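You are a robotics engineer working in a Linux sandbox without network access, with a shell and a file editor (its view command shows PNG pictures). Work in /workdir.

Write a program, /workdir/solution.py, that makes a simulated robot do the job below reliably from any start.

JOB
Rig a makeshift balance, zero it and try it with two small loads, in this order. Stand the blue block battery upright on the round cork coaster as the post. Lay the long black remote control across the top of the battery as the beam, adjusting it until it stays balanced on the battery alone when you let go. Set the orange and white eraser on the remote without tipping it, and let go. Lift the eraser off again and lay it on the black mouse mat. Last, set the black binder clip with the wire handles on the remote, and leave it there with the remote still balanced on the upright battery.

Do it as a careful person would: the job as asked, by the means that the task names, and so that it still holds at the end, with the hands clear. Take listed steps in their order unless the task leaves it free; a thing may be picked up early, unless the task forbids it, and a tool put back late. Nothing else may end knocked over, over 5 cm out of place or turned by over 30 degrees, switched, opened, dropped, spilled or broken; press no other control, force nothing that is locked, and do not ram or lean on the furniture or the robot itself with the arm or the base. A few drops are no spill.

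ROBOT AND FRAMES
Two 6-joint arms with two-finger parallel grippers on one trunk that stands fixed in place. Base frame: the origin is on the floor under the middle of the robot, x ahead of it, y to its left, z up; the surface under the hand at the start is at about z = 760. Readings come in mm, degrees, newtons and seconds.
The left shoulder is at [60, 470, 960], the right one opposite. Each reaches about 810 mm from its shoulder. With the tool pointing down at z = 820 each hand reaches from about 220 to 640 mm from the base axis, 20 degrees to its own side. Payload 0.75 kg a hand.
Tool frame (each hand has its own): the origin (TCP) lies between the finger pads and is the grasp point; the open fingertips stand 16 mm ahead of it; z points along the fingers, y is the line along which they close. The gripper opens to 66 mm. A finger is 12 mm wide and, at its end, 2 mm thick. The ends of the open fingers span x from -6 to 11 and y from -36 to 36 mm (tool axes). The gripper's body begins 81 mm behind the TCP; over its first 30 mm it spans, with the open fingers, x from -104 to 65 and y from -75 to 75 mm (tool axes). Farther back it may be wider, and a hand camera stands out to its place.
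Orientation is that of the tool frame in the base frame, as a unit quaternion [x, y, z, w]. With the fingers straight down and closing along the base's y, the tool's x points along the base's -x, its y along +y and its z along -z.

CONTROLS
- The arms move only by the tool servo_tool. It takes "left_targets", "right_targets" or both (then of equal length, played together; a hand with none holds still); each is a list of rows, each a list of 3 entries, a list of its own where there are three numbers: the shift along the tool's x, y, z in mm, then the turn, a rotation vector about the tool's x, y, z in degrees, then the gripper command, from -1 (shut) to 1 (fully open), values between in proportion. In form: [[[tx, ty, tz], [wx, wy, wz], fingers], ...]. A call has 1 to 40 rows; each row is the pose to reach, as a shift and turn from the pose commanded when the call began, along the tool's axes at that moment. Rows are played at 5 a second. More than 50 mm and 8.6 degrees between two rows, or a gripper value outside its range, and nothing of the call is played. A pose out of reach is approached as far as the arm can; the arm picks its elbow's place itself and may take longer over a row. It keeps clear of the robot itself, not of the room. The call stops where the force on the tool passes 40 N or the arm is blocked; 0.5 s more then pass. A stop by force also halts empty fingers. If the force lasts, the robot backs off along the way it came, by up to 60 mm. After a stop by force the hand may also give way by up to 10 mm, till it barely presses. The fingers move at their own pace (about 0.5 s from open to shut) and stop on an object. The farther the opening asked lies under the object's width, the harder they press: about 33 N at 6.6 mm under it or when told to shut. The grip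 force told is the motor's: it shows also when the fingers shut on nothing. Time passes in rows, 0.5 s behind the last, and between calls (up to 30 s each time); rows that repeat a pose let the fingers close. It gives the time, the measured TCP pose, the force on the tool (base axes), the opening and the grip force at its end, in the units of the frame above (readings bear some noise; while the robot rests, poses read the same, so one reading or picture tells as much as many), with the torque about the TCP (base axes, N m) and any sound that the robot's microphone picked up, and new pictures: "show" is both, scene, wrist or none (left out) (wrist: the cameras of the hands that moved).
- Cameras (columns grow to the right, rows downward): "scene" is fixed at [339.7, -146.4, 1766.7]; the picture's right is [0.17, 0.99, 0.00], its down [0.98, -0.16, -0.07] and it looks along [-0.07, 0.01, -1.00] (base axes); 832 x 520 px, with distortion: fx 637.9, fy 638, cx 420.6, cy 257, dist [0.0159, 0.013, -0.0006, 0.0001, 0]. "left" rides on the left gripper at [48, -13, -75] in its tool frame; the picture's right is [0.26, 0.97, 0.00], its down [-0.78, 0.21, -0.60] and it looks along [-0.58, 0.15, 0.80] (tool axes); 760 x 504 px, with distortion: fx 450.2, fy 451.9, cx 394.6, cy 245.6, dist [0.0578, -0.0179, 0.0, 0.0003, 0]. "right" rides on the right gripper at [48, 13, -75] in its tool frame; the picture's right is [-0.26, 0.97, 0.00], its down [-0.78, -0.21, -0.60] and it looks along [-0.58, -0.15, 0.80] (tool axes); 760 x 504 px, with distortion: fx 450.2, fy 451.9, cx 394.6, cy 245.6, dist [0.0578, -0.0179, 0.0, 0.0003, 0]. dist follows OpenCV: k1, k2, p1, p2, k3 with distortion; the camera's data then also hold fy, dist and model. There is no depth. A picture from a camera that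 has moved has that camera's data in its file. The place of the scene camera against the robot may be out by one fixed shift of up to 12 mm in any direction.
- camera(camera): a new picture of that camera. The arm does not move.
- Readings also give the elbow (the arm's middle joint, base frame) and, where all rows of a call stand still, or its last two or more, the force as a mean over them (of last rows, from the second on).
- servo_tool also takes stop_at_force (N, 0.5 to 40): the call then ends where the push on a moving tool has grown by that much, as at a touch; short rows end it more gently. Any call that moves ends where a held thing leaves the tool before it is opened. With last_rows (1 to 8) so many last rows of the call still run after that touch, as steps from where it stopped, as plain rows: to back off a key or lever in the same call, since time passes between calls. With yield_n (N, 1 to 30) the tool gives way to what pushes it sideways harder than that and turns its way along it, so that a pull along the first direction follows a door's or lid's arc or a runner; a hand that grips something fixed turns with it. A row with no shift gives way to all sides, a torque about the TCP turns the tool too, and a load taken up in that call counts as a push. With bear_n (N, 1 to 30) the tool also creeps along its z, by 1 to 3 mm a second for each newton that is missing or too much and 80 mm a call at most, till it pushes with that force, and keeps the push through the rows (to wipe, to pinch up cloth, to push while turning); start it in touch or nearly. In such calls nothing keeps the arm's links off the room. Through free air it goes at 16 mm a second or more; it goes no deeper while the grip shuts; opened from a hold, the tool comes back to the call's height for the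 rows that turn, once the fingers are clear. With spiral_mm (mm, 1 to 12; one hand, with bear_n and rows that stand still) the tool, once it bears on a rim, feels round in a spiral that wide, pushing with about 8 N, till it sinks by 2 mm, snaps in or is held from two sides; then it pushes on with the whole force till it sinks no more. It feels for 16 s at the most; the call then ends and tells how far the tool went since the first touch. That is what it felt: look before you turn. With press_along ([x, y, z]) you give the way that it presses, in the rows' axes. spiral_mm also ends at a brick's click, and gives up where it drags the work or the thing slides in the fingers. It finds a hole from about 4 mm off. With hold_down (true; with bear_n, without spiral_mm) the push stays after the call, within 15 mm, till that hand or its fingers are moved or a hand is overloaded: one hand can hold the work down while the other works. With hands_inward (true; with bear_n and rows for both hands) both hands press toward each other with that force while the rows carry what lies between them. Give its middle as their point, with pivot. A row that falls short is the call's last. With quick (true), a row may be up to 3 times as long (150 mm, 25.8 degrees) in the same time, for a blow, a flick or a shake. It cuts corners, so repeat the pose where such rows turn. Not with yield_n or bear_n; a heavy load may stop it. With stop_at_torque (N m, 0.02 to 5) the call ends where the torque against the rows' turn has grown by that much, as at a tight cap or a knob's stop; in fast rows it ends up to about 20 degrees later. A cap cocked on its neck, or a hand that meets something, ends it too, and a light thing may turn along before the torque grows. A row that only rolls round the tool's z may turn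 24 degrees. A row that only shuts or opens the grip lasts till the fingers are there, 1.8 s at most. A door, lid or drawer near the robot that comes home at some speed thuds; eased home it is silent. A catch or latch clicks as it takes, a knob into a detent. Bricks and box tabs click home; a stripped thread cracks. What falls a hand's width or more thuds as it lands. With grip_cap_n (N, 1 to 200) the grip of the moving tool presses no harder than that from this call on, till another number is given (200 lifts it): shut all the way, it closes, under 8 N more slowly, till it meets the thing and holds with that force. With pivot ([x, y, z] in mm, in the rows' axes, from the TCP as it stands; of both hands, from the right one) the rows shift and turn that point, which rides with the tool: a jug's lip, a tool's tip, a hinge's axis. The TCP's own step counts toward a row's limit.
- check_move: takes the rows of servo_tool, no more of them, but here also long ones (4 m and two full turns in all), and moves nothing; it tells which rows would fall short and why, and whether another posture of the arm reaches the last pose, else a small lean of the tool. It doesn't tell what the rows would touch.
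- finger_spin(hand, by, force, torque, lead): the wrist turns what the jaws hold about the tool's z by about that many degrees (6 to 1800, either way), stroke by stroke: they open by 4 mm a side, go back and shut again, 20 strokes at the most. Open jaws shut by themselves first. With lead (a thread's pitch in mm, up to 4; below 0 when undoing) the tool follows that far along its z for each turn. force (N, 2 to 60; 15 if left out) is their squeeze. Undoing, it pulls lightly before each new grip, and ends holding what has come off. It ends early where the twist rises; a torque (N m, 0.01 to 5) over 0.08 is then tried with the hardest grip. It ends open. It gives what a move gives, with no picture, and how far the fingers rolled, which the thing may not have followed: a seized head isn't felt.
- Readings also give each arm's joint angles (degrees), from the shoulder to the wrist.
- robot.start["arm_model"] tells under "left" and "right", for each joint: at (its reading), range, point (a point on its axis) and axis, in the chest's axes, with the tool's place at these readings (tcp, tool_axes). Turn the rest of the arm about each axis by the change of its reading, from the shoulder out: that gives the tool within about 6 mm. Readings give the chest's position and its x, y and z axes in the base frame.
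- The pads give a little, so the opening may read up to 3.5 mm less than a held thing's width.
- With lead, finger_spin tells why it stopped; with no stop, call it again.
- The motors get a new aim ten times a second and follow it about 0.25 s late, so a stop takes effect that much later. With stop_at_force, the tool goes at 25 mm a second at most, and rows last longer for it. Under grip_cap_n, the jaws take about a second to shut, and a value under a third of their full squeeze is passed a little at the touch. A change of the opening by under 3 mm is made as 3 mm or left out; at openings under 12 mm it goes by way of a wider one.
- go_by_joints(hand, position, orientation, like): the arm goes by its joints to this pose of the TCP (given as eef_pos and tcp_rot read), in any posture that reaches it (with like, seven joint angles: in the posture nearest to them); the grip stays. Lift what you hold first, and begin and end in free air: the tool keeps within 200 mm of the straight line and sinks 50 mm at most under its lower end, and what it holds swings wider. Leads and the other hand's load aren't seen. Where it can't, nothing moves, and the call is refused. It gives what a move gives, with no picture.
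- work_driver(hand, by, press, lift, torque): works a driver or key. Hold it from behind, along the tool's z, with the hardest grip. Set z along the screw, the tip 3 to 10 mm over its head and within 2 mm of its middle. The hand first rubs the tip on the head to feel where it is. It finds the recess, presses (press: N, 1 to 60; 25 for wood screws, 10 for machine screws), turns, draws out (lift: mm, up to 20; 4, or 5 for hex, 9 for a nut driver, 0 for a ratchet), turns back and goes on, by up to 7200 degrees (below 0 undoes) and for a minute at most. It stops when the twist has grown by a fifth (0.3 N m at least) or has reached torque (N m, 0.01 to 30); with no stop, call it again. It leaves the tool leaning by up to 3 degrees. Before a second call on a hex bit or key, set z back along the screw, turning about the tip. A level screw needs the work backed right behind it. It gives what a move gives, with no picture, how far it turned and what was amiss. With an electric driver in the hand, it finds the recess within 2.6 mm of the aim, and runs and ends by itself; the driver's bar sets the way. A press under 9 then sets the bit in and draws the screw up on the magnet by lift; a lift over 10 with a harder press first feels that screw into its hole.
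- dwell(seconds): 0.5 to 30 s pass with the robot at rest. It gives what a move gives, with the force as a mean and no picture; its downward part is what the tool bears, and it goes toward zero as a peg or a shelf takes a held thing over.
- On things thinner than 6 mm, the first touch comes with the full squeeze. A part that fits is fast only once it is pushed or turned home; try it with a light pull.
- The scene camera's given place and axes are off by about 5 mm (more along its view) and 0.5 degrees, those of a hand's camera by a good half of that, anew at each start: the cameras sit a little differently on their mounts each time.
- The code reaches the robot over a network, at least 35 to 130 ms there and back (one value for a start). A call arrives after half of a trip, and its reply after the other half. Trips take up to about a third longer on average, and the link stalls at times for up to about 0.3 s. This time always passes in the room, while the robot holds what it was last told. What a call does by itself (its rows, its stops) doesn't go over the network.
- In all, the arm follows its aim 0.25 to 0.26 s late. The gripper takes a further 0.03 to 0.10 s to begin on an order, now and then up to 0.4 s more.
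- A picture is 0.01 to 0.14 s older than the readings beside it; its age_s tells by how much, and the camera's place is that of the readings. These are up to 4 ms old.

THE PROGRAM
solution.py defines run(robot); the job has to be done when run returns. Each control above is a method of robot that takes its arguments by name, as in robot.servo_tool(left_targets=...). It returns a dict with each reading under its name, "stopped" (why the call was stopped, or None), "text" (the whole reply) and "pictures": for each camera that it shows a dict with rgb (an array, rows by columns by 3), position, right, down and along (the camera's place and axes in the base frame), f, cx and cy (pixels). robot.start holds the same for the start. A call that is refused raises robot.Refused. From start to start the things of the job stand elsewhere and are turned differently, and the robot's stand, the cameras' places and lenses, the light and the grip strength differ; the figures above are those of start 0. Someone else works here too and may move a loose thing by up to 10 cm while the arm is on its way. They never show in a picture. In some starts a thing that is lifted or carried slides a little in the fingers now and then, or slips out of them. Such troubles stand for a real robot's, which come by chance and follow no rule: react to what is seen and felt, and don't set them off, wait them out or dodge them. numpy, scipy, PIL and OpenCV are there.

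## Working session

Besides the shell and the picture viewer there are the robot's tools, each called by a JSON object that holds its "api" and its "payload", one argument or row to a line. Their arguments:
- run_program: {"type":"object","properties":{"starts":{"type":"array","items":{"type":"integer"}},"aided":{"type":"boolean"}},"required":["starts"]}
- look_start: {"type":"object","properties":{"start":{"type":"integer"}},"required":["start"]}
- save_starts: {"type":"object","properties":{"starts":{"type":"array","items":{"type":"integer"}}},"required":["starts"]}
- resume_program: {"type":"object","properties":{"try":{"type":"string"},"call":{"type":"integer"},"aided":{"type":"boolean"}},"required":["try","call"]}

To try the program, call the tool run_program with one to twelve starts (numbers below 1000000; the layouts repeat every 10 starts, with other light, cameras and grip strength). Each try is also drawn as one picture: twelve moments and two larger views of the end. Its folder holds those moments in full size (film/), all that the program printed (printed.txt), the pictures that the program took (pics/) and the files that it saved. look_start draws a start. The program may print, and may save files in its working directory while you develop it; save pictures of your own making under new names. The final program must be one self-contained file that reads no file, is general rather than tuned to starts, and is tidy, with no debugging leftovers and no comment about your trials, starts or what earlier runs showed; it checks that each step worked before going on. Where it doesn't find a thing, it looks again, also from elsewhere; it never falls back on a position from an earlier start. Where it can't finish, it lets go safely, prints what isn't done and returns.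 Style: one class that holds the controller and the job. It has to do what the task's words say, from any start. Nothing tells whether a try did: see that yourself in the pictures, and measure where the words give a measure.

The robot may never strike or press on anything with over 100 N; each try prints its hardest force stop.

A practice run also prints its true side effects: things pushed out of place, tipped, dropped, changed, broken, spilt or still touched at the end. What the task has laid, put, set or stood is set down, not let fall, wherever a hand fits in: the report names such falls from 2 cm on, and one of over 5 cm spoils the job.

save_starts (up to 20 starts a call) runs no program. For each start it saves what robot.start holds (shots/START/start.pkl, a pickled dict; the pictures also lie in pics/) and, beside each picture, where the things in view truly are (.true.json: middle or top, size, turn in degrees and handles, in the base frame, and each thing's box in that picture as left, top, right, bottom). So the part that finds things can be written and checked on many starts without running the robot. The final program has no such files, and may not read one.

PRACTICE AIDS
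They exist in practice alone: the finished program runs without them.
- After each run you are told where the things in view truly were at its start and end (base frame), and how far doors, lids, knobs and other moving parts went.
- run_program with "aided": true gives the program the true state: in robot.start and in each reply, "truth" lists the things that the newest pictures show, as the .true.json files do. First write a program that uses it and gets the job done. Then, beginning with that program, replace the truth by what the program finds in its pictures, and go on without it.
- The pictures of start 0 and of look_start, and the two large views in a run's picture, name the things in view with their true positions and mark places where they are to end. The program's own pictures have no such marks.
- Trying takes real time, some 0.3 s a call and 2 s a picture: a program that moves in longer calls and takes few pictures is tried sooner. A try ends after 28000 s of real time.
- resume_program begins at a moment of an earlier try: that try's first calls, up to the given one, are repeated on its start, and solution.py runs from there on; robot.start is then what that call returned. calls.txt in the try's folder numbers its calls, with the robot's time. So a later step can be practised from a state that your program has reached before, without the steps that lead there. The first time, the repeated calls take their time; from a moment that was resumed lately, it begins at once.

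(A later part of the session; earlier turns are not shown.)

```bash
cd /workdir; cat src/p4_job.py
```

```text
    # ------------------------------------------------------------ finding things

    def grounded(self, thing, pose):
        """A level pose on the desk, the mat or the coaster, whichever lies under this one."""
        height = DESK
        if (abs(place(inv(self.mat.pose), pose[:3, 3])[:2]) < self.mat.size[:2] / 2).all():
            height += self.mat.top
        if thing is not self.coaster and norm((pose - self.coaster.pose)[:2, 3]) < self.coaster.size[0] / 2:
            height += self.coaster.top
        return facing((*pose[:2, 3], height), heading_of(pose))

    def uncovered(self, view, thing, pose):
        """The view without the things that lie higher than this one."""
        for other in self.things[2:]:
            if other is not thing and other.pose[2, 3] > pose[2, 3] + 5:
                view = without_box(view, other.pose, other.box)
        return view

    def likeliest(self, view, thing, centre, radius):
        """A thing's likeliest pose in a view from afar, with the clutter left out."""
        for box in CLUTTER:
            view = without_box(view, self.mat.pose, box)
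        return search(view, thing, centre, radius)[0][1]

    def room_at(self, thing, points):
        """How far points lie from the nearest thing that is neither this one nor the mat."""
        return np.min([distances(points, other.pose, other.box) for other in self.things[1:] if other is not thing], 0)

    def could_rest(self, thing, posture, pose):
        """Whether a thing could stay in this pose: level, or leaning from the ground on another thing.

        Clutter is easily taken for a thing, unless that has labels.
        """
        if posture.labels:
            return True
        if min(distances(pose[:3, 3], self.mat.pose, box) for box in CLUTTER) < 5:
            return False
        points = place(pose, filling(posture.box, 3))
        height, propped = points[:, 2].min() - DESK, self.room_at(thing, points).min() < 10
        if tilt_of(pose) < 10:
            return -5 < height < 13 or height > 45 and propped
        return -5 < height < 13 and tilt_of(pose) < 35 and propped

    def fit_at_rest(self, view, thing, posture, starts, *limits):
        """The best fit from these starts in which the thing could rest."""
        fits = [fit(view, posture, start, *limits) for start in starts]
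        _, pose = max(fits, key=lambda found: found[0] * self.could_rest(thing, posture, found[1]))
        matched, pose = refine(view, posture, pose)
        return matched * self.could_rest(thing, posture, pose), pose

    def fit_level(self, view, thing, posture, near, radius):
        """The best fit of a thing that lies level, on the ground or as high as it was."""
        ground = self.grounded(thing, near)
        found = search(view, posture, ground[:3, 3], radius)[:6]
        found += search(view, posture, found[0][1][:3, 3], 25)[:4]
        starts = [self.grounded(thing, pose) for _, pose in found]
        if near[2, 3] > ground[2, 3] + 20:
            starts += [near] + [pose for _, pose in search(view, posture, near[:3, 3], radius)[:4]]
        return self.fit_at_rest(view, thing, posture, starts, LYING)

    def fit_leaning(self, view, thing, posture, near, radius):
        """The best fit of a thing that leans on something. Being freer, it has to match better."""
        ground = self.grounded(thing, near)
        leans = [(0, 0), (-25, 0), (25, 0), (0, -12), (0, 12), (0, -24), (0, 24)]
        tilts = [frame((0, 0, 4 + np.abs(lean) @ posture.size[1::-1] * RAD / 2), (*lean, 0)) for lean in leans]
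        starts = [pose for tilt in tilts for _, pose in search(view, posture, ground[:3, 3], radius, tilt)[:4]]
        matched, pose = self.fit_at_rest(view, thing, posture, starts, LEANING, (20, 12, 7, 4, 3))
        return matched * (matched > 0.67), pose

    def spot(self, view, thing, near, radius):
        """Whether the view shows a thing within radius of a pose. If so, its pose and posture are taken over."""
        view = self.uncovered(view, thing, near)
        for method in (self.fit_level, self.fit_leaning):
            fits = [(*method(view, thing, posture, near, radius), posture) for posture in thing.postures]
            matched, pose, posture = max(fits, key=lambda found: found[0] - found[2].enough + 0.1 * (found is fits[0]))
            if matched > posture.enough:
                vars(thing).update(vars(posture), pose=pose)
                return True
        return False

    def still_there(self, view, thing, within=5):
        """Whether the view shows a thing near its last pose. If so, the new pose is taken over."""
        view = self.uncovered(view, thing, thing.pose)
        matched, pose = refine(view, thing, thing.pose)
        matched = max(matched, fit(view, thing, pose, MISJUDGED, (4, 3, 3))[0])
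        if matched < thing.least or norm((pose - thing.pose)[:3, 3]) > within:
            return False
        thing.pose = pose
        return True

    def guesses(self, thing):
        """Where to look for a thing, and from how far aside: at its last place, then farther afield."""
        yield thing.pose, 0
        yield thing.pose, 30
        for arm in self.arms:
            self.rest(arm)
        ground = self.grounded(thing, thing.pose)
        yield self.likeliest(self.look(), thing, ground[:3, 3], 200), -20
        for centre, way in product((ground, self.mat.pose), range(0, 360, 60)):
            yield facing(centre[:3, 3], way) @ frame((90, 0, 0)), 0

    def overlook(self, arm, thing, point, swing=0):
        """A pose of the hand from which all of a thing shows, if it lies at this point."""
        return self.vantage(arm, point, self.outward(arm, point) + swing, 5, 120 + 0.4 * thing.size[0])

    def locate(self, arm, thing):
        """Finds a thing with a hand's camera, and goes on until it has seen it from close by."""
        for guess, swing in self.guesses(thing):
            arm.opening = 66
            for _ in range(3):
                point = guess[:3, 3]
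                goal = self.overlook(arm, thing, point, swing)
                if self.strain(arm, goal) > 400:
                    break
                self.travel(arm, goal)
                if not self.spot(self.look(arm), thing, guess, 110):
                    break
                guess = thing.pose
                if norm(guess[:3, 3] - point) < 30:
                    return
        raise RuntimeError(f'the {thing.name} was not found')

    # ------------------------------------------------------------ taking and setting down

    def reach_for(self, arm, thing, grip):
        """Brings the open fingers round a thing, and sees to it that it is between them."""
        clear = thing.top - thing.grip
        arm.opening = thing.size[1] + 14
        self.travel(arm, thing.pose @ raised(grip, clear + 20, back=18))
        if self.still_there(self.look(arm), thing, 10):
            for height, tolerance in ((clear + 8, (2.5, 1.5, 3)), (5, (2, 1, 2)), (0, (1.5, 0.6, 0.8))):
                self.settle(arm, thing.pose @ raised(grip, height), tolerance)
            if self.still_there(self.look(arm), thing, 4):
                return
        raise RuntimeError(f'the {thing.name} is not where it was')

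    def take(self, arm, thing, targets):
        """Picks a thing up in a way that suits one of the targets. Gives that target."""
        cost, grip, target = self.plan(arm, thing, targets)
        if cost > 900:
            raise RuntimeError(f'the fingers cannot get at the {thing.name}')
        self.reach_for(arm, thing, grip)
        if thing is self.remote and thing.pose[2, 3] < DESK + 5:  # its round sides need the deepest hold
            self.lower_to_touch(arm, thing.pose @ raised(grip, -3))
        self.set_fingers(arm, 0, grip_cap_n=thing.force + abs(grip[0, 3]) / 3)
        held = inv(self.hand(arm)) @ thing.pose
        pitch = np.arctan2(held[0, 2], held[2, 2]) / RAD
        arm.hold = frame(held[:3, 3] * (1, 0, 1), (0, pitch, 0)) @ frame(turn=(0, 0, 180 * (held[1, 1] < 0)))
        arm.load, thing.support = thing, None
        if thing.origin is None:
            thing.origin = thing.pose
        if not self.holds(arm):
            self.let_go(arm)
            raise RuntimeError(f'the fingers did not close on the sides of the {thing.name}')
        self.move(arm, raised(self.hand(arm), HOVER), 5)
        self.check_load(arm)
        return target

    @staticmethod
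    def holds(arm):
        return abs(arm.gap + 1 - arm.load.size[1]) < 3

    def check_load(self, arm):
        """Looks whether the load has slid in the fingers, and if so, how it lies in them now.

        The camera looks along the clip, so it cannot tell how far that has slid lengthwise.
        """
        load, view = arm.load, self.look(arm)
        if not self.holds(arm):
            raise RuntimeError(f'the {load.name} has slipped')
        matched, pose = fit(view, load, load.pose, FAST)
        if norm((pose - load.pose)[:3, 3]) > 2:
            matched = share(view, load, load.pose)
        tips = frame(inv(arm.hold)[:3, 3])
        for spread in [SINKING] if load is self.clip else [SLIDING, PIVOTING]:
            shifts, pitches = ([0, -0.8 * free, 0.8 * free] if free > 1 else [0] for free in spread[::4])
            starts = [load.pose @ tips @ frame((x, 0, z), (0, pitch, 0)) @ inv(tips)
                      for x, z, pitch in product(shifts, (0, -4), pitches)]
            better, pose = best_fit(view, load, starts, spread)
            if better > matched + 0.15:
                matched, arm.hold, load.pose = better, inv(self.hand(arm)) @ pose, pose
        if matched < 0.8 * load.least:
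            raise RuntimeError(f'the {load.name} has slid too far in the fingers')
        return view

    def check_load_and_support(self, arm, support):
        """Looks at the load in the fingers, and at what is to bear it."""
        view = self.check_load(arm)
        if support is self.mat:
            return
        if not self.still_there(view if arm is self.right else self.look(self.right), support):
            raise RuntimeError(f'the {support.name} has moved')

    def bring(self, arm, target):
        """Carries the load to just above a target, and round the keyboard rather than over it."""
        lane = place(self.mat.pose, LANE)
        if arm is self.left and (arm.load.pose[1, 3] > lane[1]) != (target[1, 3] > lane[1]):
            hand = facing(lane, self.outward(arm, lane) + 180 * (arm.hold[1, 1] < 0)) @ inv(arm.hold)
            self.travel(arm, raised(hand, self.carrying_height(arm, hand) - hand[2, 3]))
        self.travel(arm, raised(target, HOVER) @ inv(arm.hold))

    def set_down(self, arm, target, support, tolerance):
        """Lowers the load until the support bears it, and lets go if it is then at the target."""
        seat = inv(support.pose) @ target
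        for _ in range(5):
            self.bring(arm, target)
            self.check_load_and_support(arm, support)
            if arm is self.right:
                target = support.pose @ seat
            goal, way = target @ inv(arm.hold), self.shoulder_way(arm)
            self.settle(arm, raised(goal, 8), (2, 1.5, 2))
            self.settle(arm, frame(way * 4 / way[2]) @ goal, (*tolerance, 1))
            self.lower_to_touch(arm, goal)
            self.check_load_and_support(arm, support)
            if (abs(self.miss(arm, target @ inv(arm.hold))) < (*2.5 * np.array(tolerance), 5)).all():
                load = arm.load
                self.let_go(arm)
                load.pose, load.support = raised(load.pose, target[2, 3] - load.pose[2, 3]), support
                return
        raise RuntimeError(f'the {arm.load.name} could not be set down on the {support.name}')

    def let_go(self, arm):
        """Opens the fingers a little, and lifts them straight up until they are clear."""
        load, arm.load = arm.load, None
        self.set_fingers(arm, min(max(arm.gap, load.size[1]) + 12, 66))
        self.move(arm, raised(self.hand(arm), load.top - load.grip + 20), 6)

    def clear_hands(self):
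        """Puts down what a hand still holds, and takes both hands away."""
        for arm in sorted(self.arms, key=lambda arm: bool(arm.load)):
            load = arm.load
            if load:
                self.set_fingers(arm, 0)
            if load and arm.gap > 3:
                target = min(self.parking(load), key=lambda pose: self.strain(arm, pose @ inv(arm.hold), load))
                self.bring(arm, target)
                self.move(arm, raised(target, 8) @ inv(arm.hold), 6)
                self.lower_to_touch(arm, target @ inv(arm.hold))
                self.let_go(arm)
            elif load:
                arm.load = None
                above_beam = rests_on(self.remote, self.battery) and norm((load.pose - self.remote.pose)[:2, 3]) < 25
                level = facing((*load.pose[:2, 3], top_of(self.remote)[2]), heading_of(load.pose))
                load.pose = level if above_beam else self.grounded(load, load.pose)
            self.move(arm, raised(self.hand(arm), np.clip(CRUISE - self.hand(arm)[2, 3], 0, 60)), 10)
            self.rest(arm)

    # ------------------------------------------------------------ putting things right

    def free_spot(self, thing):
        """A point on the near half of the mat, well away from all other things."""
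        grid = np.array(list(product(range(-90, 1, 15), range(-45, 91, 15), [self.mat.top])))
        spots = place(self.mat.pose, grid)
        return spots[(np.minimum(self.room_at(thing, spots), 70) - 0.1 * norm(grid, axis=1)).argmax()]

    def parking(self, thing):
        """Poses in which a thing is out of the way: the remote where it first lay, all else on the bare mat."""
        if thing is self.remote:
            return both_ways(thing.origin)
        poses = all_ways(self.free_spot(thing))
        rooms = [self.room_at(thing, place(pose, filling(thing.box, 4))).min() for pose in poses]
        return [pose for pose, room in zip(poses, rooms) if room >= min(max(rooms), 10)]

    def shift(self, arm, thing, targets):
        """Takes a thing to one of these places on the ground."""
        self.set_down(arm, self.take(arm, thing, targets), self.mat, (3, 3))

    def put_aside(self, thing):
        """Finds a thing that is in the way, and parks it."""
        arm, other = self.arms if thing is self.remote else self.arms[::-1]
        self.rest(other)
        self.locate(arm, thing)
        self.shift(arm, thing, self.parking(thing))
        self.rest(self.left)

    def raise_battery(self):
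        """Lays the toppled battery on the bare mat with its terminals to the left, and stands it up from there."""
        arm, battery, spot = self.right, self.battery, self.free_spot(self.battery)
        ready = facing(spot, self.outward(arm, spot) + 90)
        self.shift(arm, battery, both_ways(ready))
        self.locate(arm, battery)
        view = self.look(arm)
        battery.pose = max(both_ways(battery.pose), key=lambda pose: glint(view, battery, pose))
        if battery.pose[:3, 0] @ ready[:3, 0] < 0:
            self.shift(arm, battery, [ready])
        self.shift(arm, battery, [pose @ inv(battery.upright) for pose in both_ways(ready)])
        vars(battery).update(vars(BATTERY), pose=self.grounded(battery, battery.pose @ battery.upright))

    # ------------------------------------------------------------ the job

    @staticmethod
    def across(support):
        return both_ways(facing(top_of(support), heading_of(support.pose) + 90))

    def post_heading(self):
        """The battery's heading that puts its terminals in line with the left arm, which lays the beam."""
        return self.outward(self.left, self.coaster.pose[:3, 3]) + 90

    def stand_battery(self):
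        """From a tight place, the battery is first taken out by its broad faces."""
        arm, battery = self.right, self.battery
        self.locate(arm, self.coaster)
        self.locate(arm, battery)
        targets = both_ways(facing(top_of(self.coaster), self.post_heading()))
        if battery.upright is not None:
            self.raise_battery()
        elif self.plan(arm, battery, targets)[0] > 300:
            vars(battery).update(vars(TURNED_BATTERY), pose=battery.pose @ frame(turn=(0, 0, 90)))
            self.shift(arm, battery, self.parking(battery))
        else:
            self.set_down(arm, self.take(arm, battery, targets), self.coaster, (2, 2))

    def lay_remote(self):
        """The left hand measures the post from where it will lay the beam, while the right one keeps watch."""
        self.rest(self.right)
        _, grip, target = self.plan(self.left, self.remote, self.across(self.battery))
        middle = place(self.battery.pose, self.battery.size * (0, 0, 0.5))
        laying, aside = facing(middle, heading_of(target @ grip), tilt_of(grip)), inv(self.left.fingers)[1, 3]
        for distance in (55, 80, 110):
            self.travel(self.left, laying @ frame((-distance / 2, -aside, distance)))
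            if self.still_there(self.look(self.left), self.battery, 10):
                break
        else:
            raise RuntimeError('the left hand does not see the battery')
        self.locate(self.left, self.remote)
        target = self.take(self.left, self.remote, self.across(self.battery))
        self.bring(self.left, target)
        self.travel(self.right, self.vantage(self.right, middle, self.post_heading(), 35, 180))
        self.set_down(self.left, target, self.battery, (2, 0.5))
        self.rest(self.left)

    def move_load(self, load, targets, support, tolerance):
        """Takes a load to one of the targets. Where the beam bars the way to it, that comes off first."""
        self.locate(self.right, load)
        _, grip, _ = self.plan(self.right, load, targets)
        balls = hand_balls(load.pose @ grip, load.size[1] + 14)
        if load.pose[2, 3] < self.remote.pose[2, 3] and clearance(balls, self.remote.pose, self.remote.box) < 0:
            self.put_aside(self.remote)
            self.put_aside(load)
        else:
            self.set_down(self.right, self.take(self.right, load, targets), support, tolerance)

    def set_eraser(self):
        self.move_load(self.eraser, self.across(self.remote), self.remote, (1, 1.5))

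    def remove_eraser(self):
        self.move_load(self.eraser, self.parking(self.eraser), self.mat, (3, 3))

    def set_clip(self):
        self.move_load(self.clip, [pose @ CLIP_SEAT for pose in self.across(self.remote)], self.remote, (1, 1.5))

    def seen_on(self, thing, support):
        """Whether a thing was set down on a support, and is seen to be still there."""
        if thing.support is support:
            self.locate(self.right, thing)
            thing.support = support if rests_on(thing, support) else None
        return thing.support is support

    def progress(self):
        """How many steps are done, as the cameras show it now."""
        if not self.calibrated:
            return 0
        if not self.seen_on(self.remote, self.battery):
            self.clear_coaster()
            stands = self.seen_on(self.battery, self.coaster)
            return 2 if stands and abs(wrap(heading_of(self.battery.pose) - self.post_heading(), 180)) < 15 else 1
        self.eraser_tried = self.eraser_tried or self.seen_on(self.eraser, self.remote)
        if not self.eraser_tried:
            return 3
        if not self.seen_on(self.eraser, self.mat):
            return 4
        return 6 if self.seen_on(self.clip, self.remote) else 5

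    def post_stands(self):
        self.travel(self.right, self.overlook(self.right, self.battery, top_of(self.coaster)))
        return self.battery.support is self.coaster and self.still_there(self.look(self.right), self.battery)

    def clear_coaster(self):
        """With the beam down, the loads have to be tried anew, and what has fallen near the post has to go."""
        self.eraser_tried = False
        for load in (self.eraser, self.clip):
            if load.pose[2, 3] > DESK + 50:
                load.pose, load.support = self.grounded(load, load.pose), None
        for thing in (self.remote, self.eraser, self.clip):
            if thing.origin is not None:
                distance = distances(top_of(self.coaster), thing.pose, thing.box)
                if distance < 40 or thing is self.remote and distance < 110 and not self.post_stands():
                    self.put_aside(thing)

    def run(self):
        """Does the first step that is still open, until none is left or the setbacks do not end."""
        troubles = RuntimeError, ValueError, cv2.error, self.robot.Refused
        actions = [self.survey, self.stand_battery, self.lay_remote, self.set_eraser, self.remove_eraser, self.set_clip]
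        done = setbacks = 0
        for _ in range(TRIES):
            try:
                if setbacks:
                    self.clear_hands()
                done = self.progress()
                if done == len(STEPS):
                    break
                actions[done]()
                setbacks = 0
            except troubles as trouble:
                print(f'Setback: {trouble}')
                setbacks += 1
                if setbacks == SETBACKS_IN_A_ROW:
                    break
        try:
            self.clear_hands()
        except troubles as trouble:
            print(f'The hands could not be taken away: {trouble}')
        print('The job is done.' if done == len(STEPS) else 'Not done: ' + '; '.join(STEPS[done:]) + '.')


def run(robot):
    BalanceJob(robot).run()
```

```bash
cd /workdir; cat src/p2_ctl.py; cat dev/harness.py; cat dev/load.py; cat dev/t_touch.py dev/t_161.py; cat dev/ev.sh
```

```text
    # ------------------------------------------------------------ arm model

    def new_arm(self, name, start):
        """An arm's geometry and state. While it has a load, hold is the load's pose in the hand's frame."""
        model, chest = start['arm_model'][name], np.array(start['chest position'])
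        points = np.array(model['point'])[JOINTS] + chest
        arm = Record(name=name, points=points, axes=unit(np.array(model['axis'], float)[JOINTS]),
                     zero=np.array(model['at'])[JOINTS], limits=np.array(model['range'])[JOINTS].T, shoulder=points[1],
                     home=from_axes(model['tcp'] + chest, model['tool_axes']),
                     errors=np.zeros(len(ARM_SPREAD)), opening=66, load=None, hold=None,
                     lead={side: BAND_MIDDLE + side * BAND_HALF for side in (-1, 1)})
        self.take_readings(arm, start)
        arm.command, arm.aim = arm.tool, arm.q
        arm.mount = inv(arm.tool) @ self.camera_as_given(start['pictures'][name])
        arm.fingers = inv(arm.mount) @ TOOL_TO_HAND
        return arm

    def take_readings(self, arm, reply):
        axes = Rotation.from_quat(reply[arm.name + '_tcp_rot']).as_matrix().T
        arm.tool = from_axes(reply[arm.name + '_eef_pos'], axes)
        arm.q = self.solve(arm, arm.tool, np.array(reply[arm.name + '_joint angles'])[JOINTS])
        arm.gap = reply[arm.name + '_finger_gap']
        if arm.load:
            arm.load.pose = self.hand(arm) @ arm.hold

    @staticmethod
    def chain(arm, q):
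        """The tool's pose at these joint angles, and how each joint moves it."""
        pose, motions = np.eye(4), []
        for point, axis, angle in zip(arm.points, arm.axes, q - arm.zero):
            turned = pose[:3, :3] @ axis
            motions.append(np.r_[np.cross(place(pose, point), turned) * RAD, turned])
            pose = pose @ frame(point, axis * angle) @ frame(-point)
        return pose @ arm.home, np.array(motions).T

    def solve(self, arm, tool, q):
        """The joint angles near q that bring the tool to a pose."""
        for _ in range(30):
            pose, motions = self.chain(arm, q)
            miss = numbers(inv(pose) @ tool)
            if norm(miss) < 1e-3:
                break
            slopes = np.linalg.solve(adjoint(pose), motions)
            step = np.linalg.solve(slopes.T @ slopes + 1e-4 * np.eye(6), slopes.T @ miss)
            q = q + step / max(1, abs(step).max() / 15)
        return q

    @staticmethod
    def base_of(arm):
        return frame(arm.shoulder) @ small(arm.errors[6:12]) @ frame(-arm.shoulder)

    def camera_at(self, arm, q):
        """Where the hand's camera truly is, and how that changes with the arm's errors."""
        tool, motions = self.chain(arm, q + arm.errors[:6])
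        camera = self.base_of(arm) @ tool @ arm.mount @ small(arm.errors[12:])
        return camera, np.c_[motions, adjoint(frame(arm.shoulder)), adjoint(camera)]

    def hand(self, arm):
        return self.camera_at(arm, arm.q)[0] @ arm.fingers

    def joints_for(self, arm, hand, near):
        tool = inv(self.base_of(arm)) @ hand @ inv(arm.mount @ small(arm.errors[12:]) @ arm.fingers)
        return self.solve(arm, tool, near + arm.errors[:6]) - arm.errors[:6]

    # ------------------------------------------------------------ pictures

    @staticmethod
    def camera_as_given(picture):
        return from_axes(picture['position'], [picture[axis] for axis in ('right', 'down', 'along')])

    def look(self, arm=None):
        """A new view from a hand's camera, or else from the scene camera."""
        name = arm.name if arm else 'scene'
        return self.view_of(self.robot.camera(camera=name)['pictures'][name], arm)

    def view_of(self, picture, arm):
        """A picture with its camera's calibrated pose, and with the fingers marked as hiding their part of it."""
        rgb = picture['rgb'].astype(np.float32)
        view = Record(rgb=rgb, free=all_free(rgb), arm=arm, pose=self.camera_as_given(picture),
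                      focal=np.array([picture['f'], picture['fy']]), distortion=picture['dist'],
                      centre=np.array([picture['cx'], picture['cy']]))
        if arm:
            view.q, view.pose = arm.q, self.camera_at(arm, arm.q)[0]
            for line in finger_lines(arm.gap):
                near, corner, other, far = project(view, place(arm.fingers, line))
                ends = [tip + 1000 * unit(end - tip) for tip, end in ((corner, near), (other, far))]
                view = without(view, [corner, other, *ends, sum(ends) - corner])
        return view

    # ------------------------------------------------------------ calibration

    def survey(self):
        """Finds the things, and learns where each hand truly is from views of the mat and the coaster."""
        self.survey_views = []
        self.clear_hands()
        for arm in (None, self.right, self.left):
            view = self.look(arm)
            _, self.mat.pose = search(view, self.mat, DESK_MIDDLE, 300)[0]
            score, self.coaster.pose = search(view, self.coaster, top_of(self.mat), 180)[0]
            if score > 0.6:
                break
        else:
            raise RuntimeError('the mouse mat and the coaster were not found')
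        self.mat.pose = facing(self.mat.pose[:3, 3], wrap(heading_of(self.mat.pose), 180))
        self.remote.pose = self.likeliest(view, self.remote, DESK_MIDDLE, 300)
        for thing in (self.battery, self.eraser, self.clip):
            thing.pose = self.likeliest(view, thing, top_of(self.mat), 160)
        for arm, side in ((self.left, -1), (self.right, 1)):
            point, views = self.coaster.pose[:3, 3], []
            inward = unit(top_of(self.mat) - point)
            for swing, lean, distance, shift in SURVEY:
                heading = self.outward(arm, point) + side * swing
                self.travel(arm, self.vantage(arm, point + shift * inward, heading, lean, distance))
                views.append(self.look(arm))
                self.add_survey_view(views[-1])
            if sum(view.arm is arm for view in self.survey_views) < 5:
                raise RuntimeError(f'the views of the {arm.name} hand do not agree')
            self.fit_fingers(arm, views)
            self.rest(arm)
        self.calibrated = True
        for load in (self.clip, self.eraser):
            self.locate(self.right, load)

    def add_survey_view(self, view):
        """Calibrates with one more view, and leaves it out again if it does not fit."""
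        before = view.arm.errors, self.mat.pose, self.coaster.pose
        view.slack = np.zeros(6)
        if not any(other.arm is view.arm for other in self.survey_views):
            shift = self.coaster.pose - search(view, self.coaster, self.coaster.pose[:3, 3], 80)[0][1]
            view.slack[:3] = shift[:3, 3] @ view.pose[:3, :3]
        self.survey_views.append(view)
        for reach in (30, 20, 12, 6, 3, 3):
            self.calibrate(reach)
        if min(share(view, mark, mark.pose) for mark in (self.mat, self.coaster)) < 0.4:
            self.survey_views.pop()
            view.arm.errors, self.mat.pose, self.coaster.pose = before

    def calibrate(self, newest_reach):
        """One step of fitting both arms' errors, the mat and the coaster to all survey views."""
        views, marks, size = self.survey_views, (self.mat, self.coaster), len(ARM_SPREAD)
        spread = np.r_[ARM_SPREAD, ARM_SPREAD, MARK_SPREAD, MARK_SPREAD, np.tile(VIEW_SPREAD, len(views))]
        misses, scales, rows = [], [], []
        for index, view in enumerate(views):
            camera, motions = self.camera_at(view.arm, view.q)
            view.pose = camera @ small(view.slack)
            reach = newest_reach if view is views[-1] else 4
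            for k, mark in enumerate(marks):
                miss, slopes, _ = match_edges(view, mark.edges[0], mark.pose, reach)
                by_camera = -slopes @ inv(adjoint(mark.pose))
                row = np.zeros((len(miss), len(spread)))
                row[:, size * (view.arm is self.right):][:, :size] = by_camera @ motions
                row[:, 2 * size + 6 * k:][:, :6] = slopes
                row[:, 2 * size + 12 + 6 * index:][:, :6] = by_camera @ adjoint(view.pose)
                misses.extend(miss)
                scales.extend([reach / 6] * len(miss))
                rows.append(row)
        drift = np.concatenate([arm.errors for arm in self.arms] + [np.zeros(12)] + [view.slack for view in views])
        step = robust_step(np.array(misses), np.vstack(rows), np.array(scales), drift, spread)
        for arm, change in zip(self.arms, step[:2 * size].reshape(2, -1)):
            arm.errors = arm.errors + change
        changes = step[2 * size:].reshape(-1, 6)
        for mark, change in zip(marks, changes):
            mark.pose = mark.pose @ small(change)
        for view, change in zip(views, changes[2:]):
            view.slack = view.slack + change
            view.pose = self.camera_at(view.arm, view.q)[0] @ small(view.slack)

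    @staticmethod
    def fit_fingers(arm, views):
        """Finds the fingers in the camera's frame: they alone stay dark in all its pictures.

        A fit that needs them twisted has taken one of their edges for another.
        """
        rgb = np.max([view.rgb for view in views], axis=0)
        view = Record(**dict(vars(views[0]), rgb=rgb, free=all_free(rgb), pose=np.eye(4)))
        fingers = Record(edges=[finger_edges(arm.gap)], labels=[])
        fits = [fit(view, fingers, arm.fingers @ frame(shift), (4, 4, 4, 0.3, 0.3, 0.3), (35, 25, 15, 8, 4, 3))
                for shift in product((-5, 0, 5), repeat=3)]
        matched, pose = max(fits, key=lambda found: found[0] - 0.15 * abs(heading_of(inv(arm.fingers) @ found[1])))
        if matched < 0.45:
            raise RuntimeError(f'the {arm.name} fingers were not found')
        arm.fingers = pose


# ======== dev harness ========
import pickle, traceback, time
np.set_printoptions(suppress=True,linewidth=250,precision=1,floatmode='fixed',sign=' ',legacy='1.25')
TN={'mouse mat':'mouse mat','coaster':'coaster','battery':'block battery','remote control':'remote control','eraser':'eraser','binder clip':'binder clip'}
def snapshot(job):
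    return dict(poses={t.name:t.pose for t in job.things},post={t.name:([k for k,p in enumerate(t.postures) if p.edges is t.edges]+[0])[0] for t in job.things},flags=(job.calibrated,job.eraser_tried),
                arms={a.name:dict(vars(a),load=a.load and a.load.name,lead=dict(a.lead)) for a in job.arms})
class Spy:
    def __init__(s,r):
        s.r=r; s.start=r.start; s.Refused=r.Refused; s.log=[dict(r.start,call='start')]; s.truth={}; s.f=open('trace.txt','w'); s.clock=0; s.job=None; s.ref={}; s.events=[]; s.upd(r.start)
    def event(s,*w):
        line='%d %.0fs '%(len(s.log)-1,s.clock)+' '.join(str(x) for x in w); s.events.append(line); print('EVENT',line,file=s.f,flush=True)
    def upd(s,o):
        for t in o.get('truth') or []:
            if t['name'] in TN.values(): s.truth[t['name']]=dict(t,n=len(s.log)-1)
    def watch(s):
        j=s.job
        for th in j.things:
            t=s.truth.get(TN[th.name])
            if t is None or t['n']!=len(s.log)-1: continue
            arm=next((a for a in j.arms if a.load is th),None); c=place(j.off,t['centre']); key=arm and arm.name; tl=t['tilt']
            if arm:
                h=j.hand(arm); c=place(inv(h),c); tl=round(tl-tilt_of(h@arm.hold))
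            old=s.ref.get(th.name)
            if old is None or old[0]!=key: s.ref[th.name]=(key,c,tl,t['yaw']); continue
            if norm(c-old[1])>4 or abs(tl-old[2])>3:
                s.event('SLID' if arm else 'MOVED',th.name,(c-old[1]).round(0),'tilt %s>%s yaw %s>%s'%(old[2],t['tilt'],old[3],t['yaw']),'at',t['centre']); s.ref[th.name]=(key,c,tl,t['yaw'])
    def __getattr__(s,k):
        def f(**kw):
            if s.job and s.job.calibrated and s.job.ready: s.watch()
            o=getattr(s.r,k)(**kw); d={a:b for a,b in o.items() if a!='text'}; d['call']=k; d['kw']=kw
            if s.job: d['state']=snapshot(s.job)
            s.log.append(d); s.upd(o); s.clock=o.get('clock',s.clock)
            if o.get('stopped'): s.event('STOP',o['stopped'][:110])
            for l in o['text'].splitlines():
                if 'sound' in l or 'hear' in l or 'short' in l: s.event('TEXT',l[:150])
            return o
        return f
_best_fit,_fit=best_fit,fit; LAST=[]
def best_fit(*a):
    r=_best_fit(*a); LAST.append(r[0]); return r
class Dev(BalanceJob):
    off=np.eye(4); ready=False
    def note(s,*w):
        print('%3d %5.0f'%(len(s.robot.log)-1,s.robot.clock),*[('%.2f'%x if isinstance(x,(float,np.floating)) else x) for x in w],file=s.robot.f,flush=True)
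    def tp(s,n):
        t=s.robot.truth.get(TN[n.name])
        if t is None: return None
        p=facing([*t['centre'][:2],t['centre'][2]-t['size'][2]/2],t['yaw']+(180 if n is s.eraser else 90))
        return p@frame((-15,0,0)) if n is s.clip else p
    def err(s,th,pose):
        if pose is None: return 'None'
        t=s.robot.truth.get(TN[th.name]); o='at %s %.0f tilt %.1f'%(pose[:3,3],heading_of(pose),tilt_of(pose))
        if t is None or t['n']<len(s.robot.log)-1: return o
        d=inv(pose)@s.off@s.tp(th); return o+' | true-est %s yaw %.0f tilt %s'%(d[:3,3],wrap(heading_of(d),180),t['tilt'])
    def survey(s):
        super().survey(); s.ready=True
        for a in s.arms: s.note(a.name,a.errors,numbers(inv(TOOL_TO_HAND)@a.mount@a.fingers))
        s.note('views',len(s.survey_views),[(round(share(v,s.mat,s.mat.pose),2),round(share(v,s.coaster,s.coaster.pose),2)) for v in s.survey_views])
        if s.robot.truth:
            c=s.tp(s.coaster); y=wrap(heading_of(s.mat.pose)+1.2,180)
            s.off=frame(s.coaster.pose[:3,3],(0,0,y))@frame(-c[:3,3]); s.note('frame off',(s.coaster.pose-c)[:3,3],y)
    def still_there(s,view,th,*a,**k):
        r=super().still_there(view,th,*a,**k); s.note('  measure',view.arm and view.arm.name,th.name,LAST[-1],s.err(th,th.pose if r else None)); return r
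    def spot(s,view,th,*a,**k):
        n=len(LAST); r=super().spot(view,th,*a,**k); s.note('  spot',view.arm and view.arm.name,th.name,'/'.join('%.2f'%x for x in LAST[n:]),s.err(th,th.pose if r else None)); return r
    def plan(s,arm,th,targets):
        c,g,t=super().plan(arm,th,targets); s.note('plan',th.name,g[0,3],'cost %.0f'%c,'lean %.0f heading %.0f>%.0f strain %.0f %.0f'%(-np.arcsin(np.clip(-g[2,0],-1,1))/RAD,heading_of(th.pose@g),heading_of(t@g),s.strain(arm,th.pose@g,th),s.strain(arm,t@g,th))); return c,g,t
    def check_load(s,arm):
        old=arm.hold; th=arm.load; LAST.append(-1.)
        try: v=super().check_load(arm)
        finally: s.note('  load',th.name,'gap',arm.gap,'loose',LAST[-1],s.err(th,th.pose))
        s.note('     tight',fit(v,th,s.hand(arm)@old,FAST)[0])
        if arm.hold is not old: s.robot.event('refit',th.name,numbers(inv(old)@arm.hold))
        return v
    def lower_to_touch(s,arm,goal):
        n=len(s.robot.log); h=s.miss(arm,goal); super().lower_to_touch(arm,goal); s.note('touch',len(s.robot.log)-n,'steps',h,'>',s.miss(arm,goal))
    def progress(s):
        r=super().progress(); s.note('PROGRESS',r); return r
    def clear_hands(s):
        s.note('clear hands'); super().clear_hands()
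def run(robot):
    spy=Spy(robot); job=Dev(spy); spy.job=job; t0=time.time()
    try: job.run()
    except Quit: pass
    except Exception: traceback.print_exc(); traceback.print_exc(file=spy.f)
    finally:
        print('calls',len(spy.log),'pictures',sum(1 for d in spy.log if d.get('pictures')),'real %.0f s'%(time.time()-t0),'events',len(spy.events)); spy.f.close()
        for d in spy.log:
            for p in (d.get('pictures') or {}).values(): p['rgb']=None
        pickle.dump(spy.log,open('log.pkl','wb'))
# ---- fault injection: DROP = {layout key: (thing, part of the carry, extra lean)}
DROP={}; ONLY_VIEWS=False
_travel=BalanceJob.travel
def travel(s,arm,goal):
    plan=getattr(s,'drop',None)
    if plan and arm.load and arm.load.name==plan[0] and norm((goal-s.hand(arm))[:2,3])>25:
      if plan[5]: s.drop=plan[:5]+(plan[5]-1,)
      else:
        s.drop=None; start=s.hand(arm); k=plan[1]; h=max(start[2,3],goal[2,3])
        p=start[:3,3]*(1-k)+goal[:3,3]*k; p[2]=h+plan[3]
        _travel(s,arm,facing(p,heading_of(start)+k*wrap(heading_of(goal)-heading_of(start))+plan[4],tilt_of(start)+plan[2]))
        s.robot.event('INJECT',plan); s.set_fingers(arm,66); s.set_fingers(arm,0); views(s,arm); raise RuntimeError('injected drop')
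    _travel(s,arm,goal)
Dev.travel=travel
_init=BalanceJob.__init__
def init(s,robot):
    _init(s,robot); key=round(robot.start['right_eef_pos'][0],1)
    print('key',key); s.drop=DROP.get(key)
Dev.__init__=init

class Quit(Exception): pass
def views(s,arm):
    if not ONLY_VIEWS: return
    th=arm.load; s.clear_hands(); s.look(); s.note('truth',s.robot.truth[TN[th.name]])
    p=place(s.off,s.robot.truth[TN[th.name]]['centre'])
    for a in (s.right,s.left):
        for swing,d in ((0,120+.4*th.size[0]),(45,120),(-45,120),(0,50)):
            g=s.vantage(a,p,s.outward(a,p)+swing,5,d)
            if s.strain(a,g)<400: s.travel(a,g); s.look(a); s.note('fallen view',a.name,swing,d)
        s.rest(a)
    raise Quit

# ---- pre-moves: the robot itself puts a thing elsewhere, then forgets it
PRE={}
_progress=Dev.progress
def progress(s):
    if s.calibrated and getattr(s,'pre',None):
        (name,(dx,dy)),s.pre=s.pre,None; th=next(t for t in s.things if t.name==name); arm=s.right
        s.locate(arm,th); old=th.pose
        if th is s.battery: vars(th).update(vars(TURNED_BATTERY),pose=th.pose@frame(turn=(0,0,90)))
        s.shift(arm,th,[frame((dx,dy,0))@th.pose]); s.rest(arm)
        vars(th).update(vars(th.postures[0]),pose=old,origin=None,support=None); s.robot.event('PREMOVED',name)
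    return _progress(s)
Dev.progress=progress
_init2=Dev.__init__
def init2(s,robot):
    _init2(s,robot); s.pre=PRE.get(round(robot.start['right_eef_pos'][0],1))
Dev.__init__=init2
import sys,pickle,json,time,glob,os,re
exec(''.join(open(f).read() for f in sorted(glob.glob('/workdir/src/p[0-9]*.py'))))
sys.path.insert(0,'/workdir/dev'); from mont import mont
np.set_printoptions(suppress=True,linewidth=190,precision=2,floatmode='fixed',sign=' ')
TN={'mouse mat':'mouse mat','coaster':'coaster','battery':'block battery','remote control':'remote control','eraser':'eraser','binder clip':'binder clip'}
ERASER=POSTURES[4][0]
class Run:
    def __init__(s,run):
        s.name=run; s.dir='/workdir/runs/'+run; s.L=pickle.load(open(s.dir+'/log.pkl','rb'))
        files=[f for f in sorted(glob.glob(s.dir+'/pics/*.png'),key=lambda f:int(os.path.basename(f).split('_')[0])) if not os.path.basename(f).startswith('000')]
        s.idx=[i for i,d in enumerate(s.L) if i and d.get('pictures')]
        files=files[len(files)-len(s.idx):]
        s.file=dict(zip(s.idx,files)); s.job=BalanceJob(Record(start=s.L[0]))
        t=open(s.dir+'/trace.txt').read(); s.trace=t
        m=re.search(r'(\d+) +\d+ frame off \[(.*?)\] (\S+)',t); s.cal=int(m.group(1)) if m else 0
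        s.after=[i for i in s.idx if i>s.cal]; s.off=np.eye(4)
        if s.after and m:
            st=s.L[s.after[0]]['state']; c=s.raw(COASTER,s.cal)
            if c is not None: s.off=frame(st['poses']['coaster'][:3,3],(0,0,float(m.group(3))))@frame(-c[:3,3])
    def th(s,n): return next(t for t in s.job.things if t.name==getattr(n,'name',n))
    def cam(s,i): return list(s.L[i]['pictures'])[0]
    def rec(s,n,i):
        for d in s.L[i::-1]:
            for t in d.get('truth') or []:
                if t['name']==TN[n.name]: return t
    def fresh(s,n,i): return any(t['name']==TN[n.name] for t in s.L[i].get('truth') or [])
    def raw(s,n,i):
        t=s.rec(n,i)
        if t is None: return None
        p=facing([*t['centre'][:2],t['centre'][2]-t['size'][2]/2],t['yaw']+(180 if n.name=='eraser' else 90))
        return p@frame((-15,0,0)) if n.name=='binder clip' else p
    def true(s,n,i): return s.off@s.raw(n,i)
    def restore(s,i):
        st=s.L[i]['state']
        for t in s.job.things: vars(t).update(vars(t.postures[st.get('post',{}).get(t.name,0)]),pose=st['poses'].get(t.name))
        for a in s.job.arms:
            vars(a).update(st['arms'][a.name])
            if isinstance(a.load,str): a.load=s.th(a.load)
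            elif a.load: a.hold=a.load.pose; a.load=s.th(a.load); a.load.pose=s.job.hand(a)@a.hold
    def view(s,i):
        d=s.L[i]; name=s.cam(i); pic=dict(d['pictures'][name]); pic['rgb']=cv2.imread(s.file[i])[...,::-1].copy()
        s.restore(i); arm=next((a for a in s.job.arms if a.name==name),None)
        v=s.job.view_of(pic,arm); v.hand=s.job.hand(arm) if arm else None; v.i=i; v.gap=arm and arm.gap; v.load=arm and arm.load
        return v
    def where(s,pat):
        return sorted({int(l.split()[0]) for l in s.trace.splitlines() if re.search(pat,l) and l.split()[0].isdigit()})
def draw(view,items,gam=.7,r=10,mask=False):
    im=np.ascontiguousarray((255*(view.rgb/255)**gam).astype(np.uint8)[...,::-1])
    if mask: im[...,2]=np.where(view.free<.5,np.minimum(255,im[...,2].astype(int)+50),im[...,2])
    for th,pose in items:
        eye=inv(pose)@view.pose; P=np.vstack([silhouette(e,eye[:3,3])[0] for e in th.edges]+([th.labels] if th.labels else [])); Q=place(inv(eye),P)
        for u in project(view,Q[Q[:,2]>20]): cv2.circle(im,tuple(np.clip(u*16,-1e6,1e6).astype(int)),r,(0,255,0),-1,cv2.LINE_AA,4)
    return im
def crop(im,view,p,w=130,h=None,k=2):
    u=project(view,place(inv(view.pose),p)); h=h or w
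    return cv2.resize(cv2.getRectSubPix(im,(2*w,2*h),tuple(map(float,u))),None,fx=k,fy=k,interpolation=cv2.INTER_CUBIC)
OLD=('012_start0','013_start1','013_start2','013_start3','013_start4','013_start6')
exec(open('/workdir/dev/load.py').read())
rows=[]
for d in sorted(glob.glob('/workdir/runs/02[5-9]_*')):
    if '028' in d: continue
    R=Run(os.path.basename(d)); j=R.job
    for l in R.trace.splitlines():
        m=re.match(r' *(\d+) +\d+ touch (\d+) steps \[(.*?)\] > \[(.*?)\]',l)
        if not m: continue
        e,n=int(m.group(1)),int(m.group(2)); name=list(R.L[e]['kw'])[0].split('_')[0]
        ex=[];z=[]
        for i in range(e-n+2,e+1):
            R.restore(i); a=j.left if name=='left' else j.right
            ex.append((a.aim-a.q-a.lead[1])[1]); z.append(j.hand(a)[2,3])
        rows.append((ex[-1],R.name,e,name,a.load and a.load.name,n,m.group(3).split()[2],m.group(4).split()[2],np.array(ex),np.array(z)))
ex=np.array([r[0] for r in rows]); print(len(ex),np.percentile(ex,[0,5,25,50,75,95,100]))
rows.sort(key=lambda r:-r[0])
for r in rows[:10]: print('%.2f'%r[0],*r[1:8])
np.set_printoptions(precision=1)
for r in rows[:3]+rows[60:62]: print(r[1],r[4],'\n ex',r[8],'\n z ',r[9]-r[9][0])
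exec(open('/workdir/dev/load.py').read())
R=Run('029_start161'); j=R.job; R.restore(R.after[0]); mat=j.mat.pose; err=j.right.errors; print(mat[:3,3],heading_of(mat),err[:6])
R.restore(4); a=j.right; a.errors=err
def parts(h):
    fa=np.linspace(j.wrist(a,h),a.shoulder,20); c,r=hand_balls(h,66)
    return 'forearm %.0f hand %.0f'%(min(distances(fa,mat,COMPUTER))-35,min(distances(c,mat,COMPUTER)-r))
for k,r in enumerate(R.L[4]['kw']['right_targets'][:16]):
    tool=a.command@frame(r[0],r[1]); h=j.camera_at(a,j.solve(a,tool,a.q))[0]@a.fingers; print(k+1,h[:3,3].round(),round(heading_of(h)),parts(h))
j.take_readings(a,R.L[4]); h=j.hand(a); print('stop',h[:3,3],heading_of(h),parts(h))
# least leeway on all logged right-arm rows after calibration
for d in sorted(glob.glob('/workdir/runs/029_*'))[:12]:
    if not os.path.exists(d+'/log.pkl'): continue
    R=Run(os.path.basename(d)); j=R.job; a=j.right; R.restore(R.after[0]); mat=j.mat.pose; err=a.errors; out=[]
    for i,e in enumerate(R.L):
        rows=e.get('kw',{}).get('right_targets')
        if not rows or len(rows)<10: continue
        R.restore(i); a.errors=err; j.mat.pose=mat; q=a.q; m=[]
        for r in rows[::2]:
            q=j.solve(a,a.command@frame(r[0],r[1]),q); h=j.camera_at(a,q)[0]@a.fingers; m.append(j.leeway(a,h))
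        out.append((round(min(m)),i))
    print(R.name,R.L[0]['right_eef_pos'],sorted(out)[:5])
#!/bin/bash
# events of a batch
for d in /workdir/runs/$1_*; do echo "== $(basename $d) $(grep -c PROGRESS $d/trace.txt) passes"; grep -E "EVENT|None|Error" $d/trace.txt | cut -c1-170 | head -${2:-12}; done
```

```bash
cd /workdir; python dev/t_161.py 2>&1 | tail -32; python dev/t_touch.py 2>&1 | tail -32; ls shots | head -50 | tr '\n' ' '
```

```text
[420.39 -89.55 760.00] -1.2567999652511677 [ 0.01  0.24 -0.81  0.12  0.83 -4.59]
1 [ 366.00 -185.00 1008.00] 5 forearm -5 hand 10
2 [ 365.00 -186.00 1009.00] 5 forearm -5 hand 9
3 [ 361.00 -188.00 1009.00] 7 forearm -4 hand 6
4 [ 356.00 -191.00 1008.00] 9 forearm -3 hand 3
5 [ 348.00 -195.00 1006.00] 11 forearm 0 hand -3
6 [ 339.00 -200.00 1004.00] 14 forearm 1 hand -9
7 [ 328.00 -206.00 1002.00] 18 forearm 5 hand -15
8 [ 315.00 -213.00  999.00] 23 forearm 7 hand -13
9 [ 302.00 -221.00  996.00] 27 forearm 12 hand -10
10 [ 287.00 -229.00  993.00] 32 forearm 17 hand -15
11 [ 272.00 -237.00  990.00] 37 forearm 22 hand -18
12 [ 257.00 -246.00  987.00] 43 forearm 31 hand -11
13 [ 242.00 -254.00  983.00] 48 forearm 43 hand 2
14 [ 228.00 -262.00  980.00] 53 forearm 56 hand 15
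15 [ 214.00 -269.00  978.00] 57 forearm 69 hand 27
16 [ 202.00 -276.00  975.00] 62 forearm 81 hand 39
stop [ 302.26 -208.14  994.48] 33.012133299146164 forearm 19 hand -9
029_start161 [374.1, -185.6, 1013.3] [(-18, 4), (-9, 7), (13, 256), (13, 257), (13, 259)]
029_start162 [348.3, -231.5, 1081.4] [(19, 31), (20, 33), (21, 252), (22, 245), (22, 251)]
029_start163 [259.3, -241.5, 1092.2] [(18, 230), (19, 232), (19, 278), (21, 29), (21, 31)]
029_start164 [264.2, -118.7, 1069.9] [(10, 266), (11, 260), (11, 261), (12, 264), (16, 26)]
029_start165 [368.0, -195.4, 1021.5] [(-5, 4), (1, 232), (1, 233), (2, 235), (13, 241)]
029_start166 [289.8, -203.0, 1082.1] [(-1, 4), (9, 248), (9, 249), (10, 251), (13, 30)]
029_start167 [315.8, -159.6, 1042.4] [(0, 238), (0, 239), (1, 241), (13, 248), (14, 246)]
029_start168 [378.6, -178.2, 994.3] [(1, 244), (1, 250), (2, 245), (2, 248), (8, 4)]
029_start169 [384.9, -226.8, 1035.7] [(16, 4), (17, 32), (18, 34), (18, 332), (19, 288)]
029_start172 [350.9, -227.3, 1016.1] [(20, 33), (21, 35), (22, 254), (22, 255), (23, 248)]
029_start173 [346.9, -232.6, 1006.6] [(7, 4), (17, 231), (18, 233), (18, 269), (19, 54)]
178 [-0.10  0.06  0.27  0.43  0.58  0.74  1.75]
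1.75 029_start167 284 right binder clip 31 4.4 -3.0
1.02 026_start154 92 right battery 16 4.1 0.8
1.02 029_start162 125 left None 12 2.6 0.4
0.95 026_start155 280 right binder clip 22 4.3 -1.8
0.89 029_start166 126 left None 12 2.1 -1.2
0.79 026_start155 122 left None 12 2.2 -0.6
0.77 025_start146 119 left None 12 2.5 -1.5
0.76 025_start141 111 left None 11 2.3 -1.6
0.75 029_start173 184 right eraser 14 3.4 -0.1
0.74 029_start173 117 left None 11 1.9 -0.7
029_start167 binder clip 
 ex [-0.2 -0.1 -0.0  0.0  0.1  0.2  0.2  0.2  0.3  0.3  0.4  0.5  0.5  0.7  0.6  0.7  0.7  0.9  1.0  1.1  1.2  1.2  1.2  1.3  1.4  1.4  1.4  1.5  1.7  1.7] 
 z  [ 0.0 -0.1 -0.2 -0.1 -0.2 -0.4 -0.7 -2.3 -2.3 -2.4 -2.5 -2.5 -2.6 -2.6 -2.6 -2.7 -2.7 -3.2 -3.4 -3.5 -4.4 -5.2 -5.7 -5.8 -6.9 -7.3 -7.4 -7.6 -7.8 -7.7]
026_start154 battery 
 ex [-0.1  0.0  0.0  0.1  0.2  0.3  0.4  0.4  0.5  0.6  0.6  0.7  0.8  0.9  1.0] 
 z  [ 0.0 -0.0 -0.1 -0.2 -0.4 -1.2 -1.7 -1.7 -2.8 -3.0 -3.6 -3.7 -3.7 -3.9 -3.9]
029_start162 None 
 ex [-0.1  0.0  0.2  0.3  0.2  0.3  0.4  0.6  0.7  0.9  1.0] 
 z  [ 0.0 -0.6 -0.7 -0.8 -1.8 -2.0 -2.6 -2.6 -2.7 -2.8 -2.7]
025_start140 binder clip 
 ex [-0.1  0.0  0.1  0.2  0.2  0.3  0.3  0.4  0.5  0.5  0.5] 
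 z  [ 0.0 -0.1 -1.2 -1.4 -1.6 -1.8 -3.0 -3.0 -3.0 -3.1 -3.5]
029_start165 eraser 
 ex [-0.1 -0.1 -0.0 -0.1 -0.1 -0.1  0.0  0.1  0.2  0.3  0.4  0.5] 
 z  [ 0.0  0.0 -0.1 -2.0 -3.0 -3.5 -3.6 -4.3 -4.3 -4.5 -4.5 -4.5]
0 1 10 11 12 13 14 15 16 17 18 19 2 3 4 5 6 7 8 9 
```

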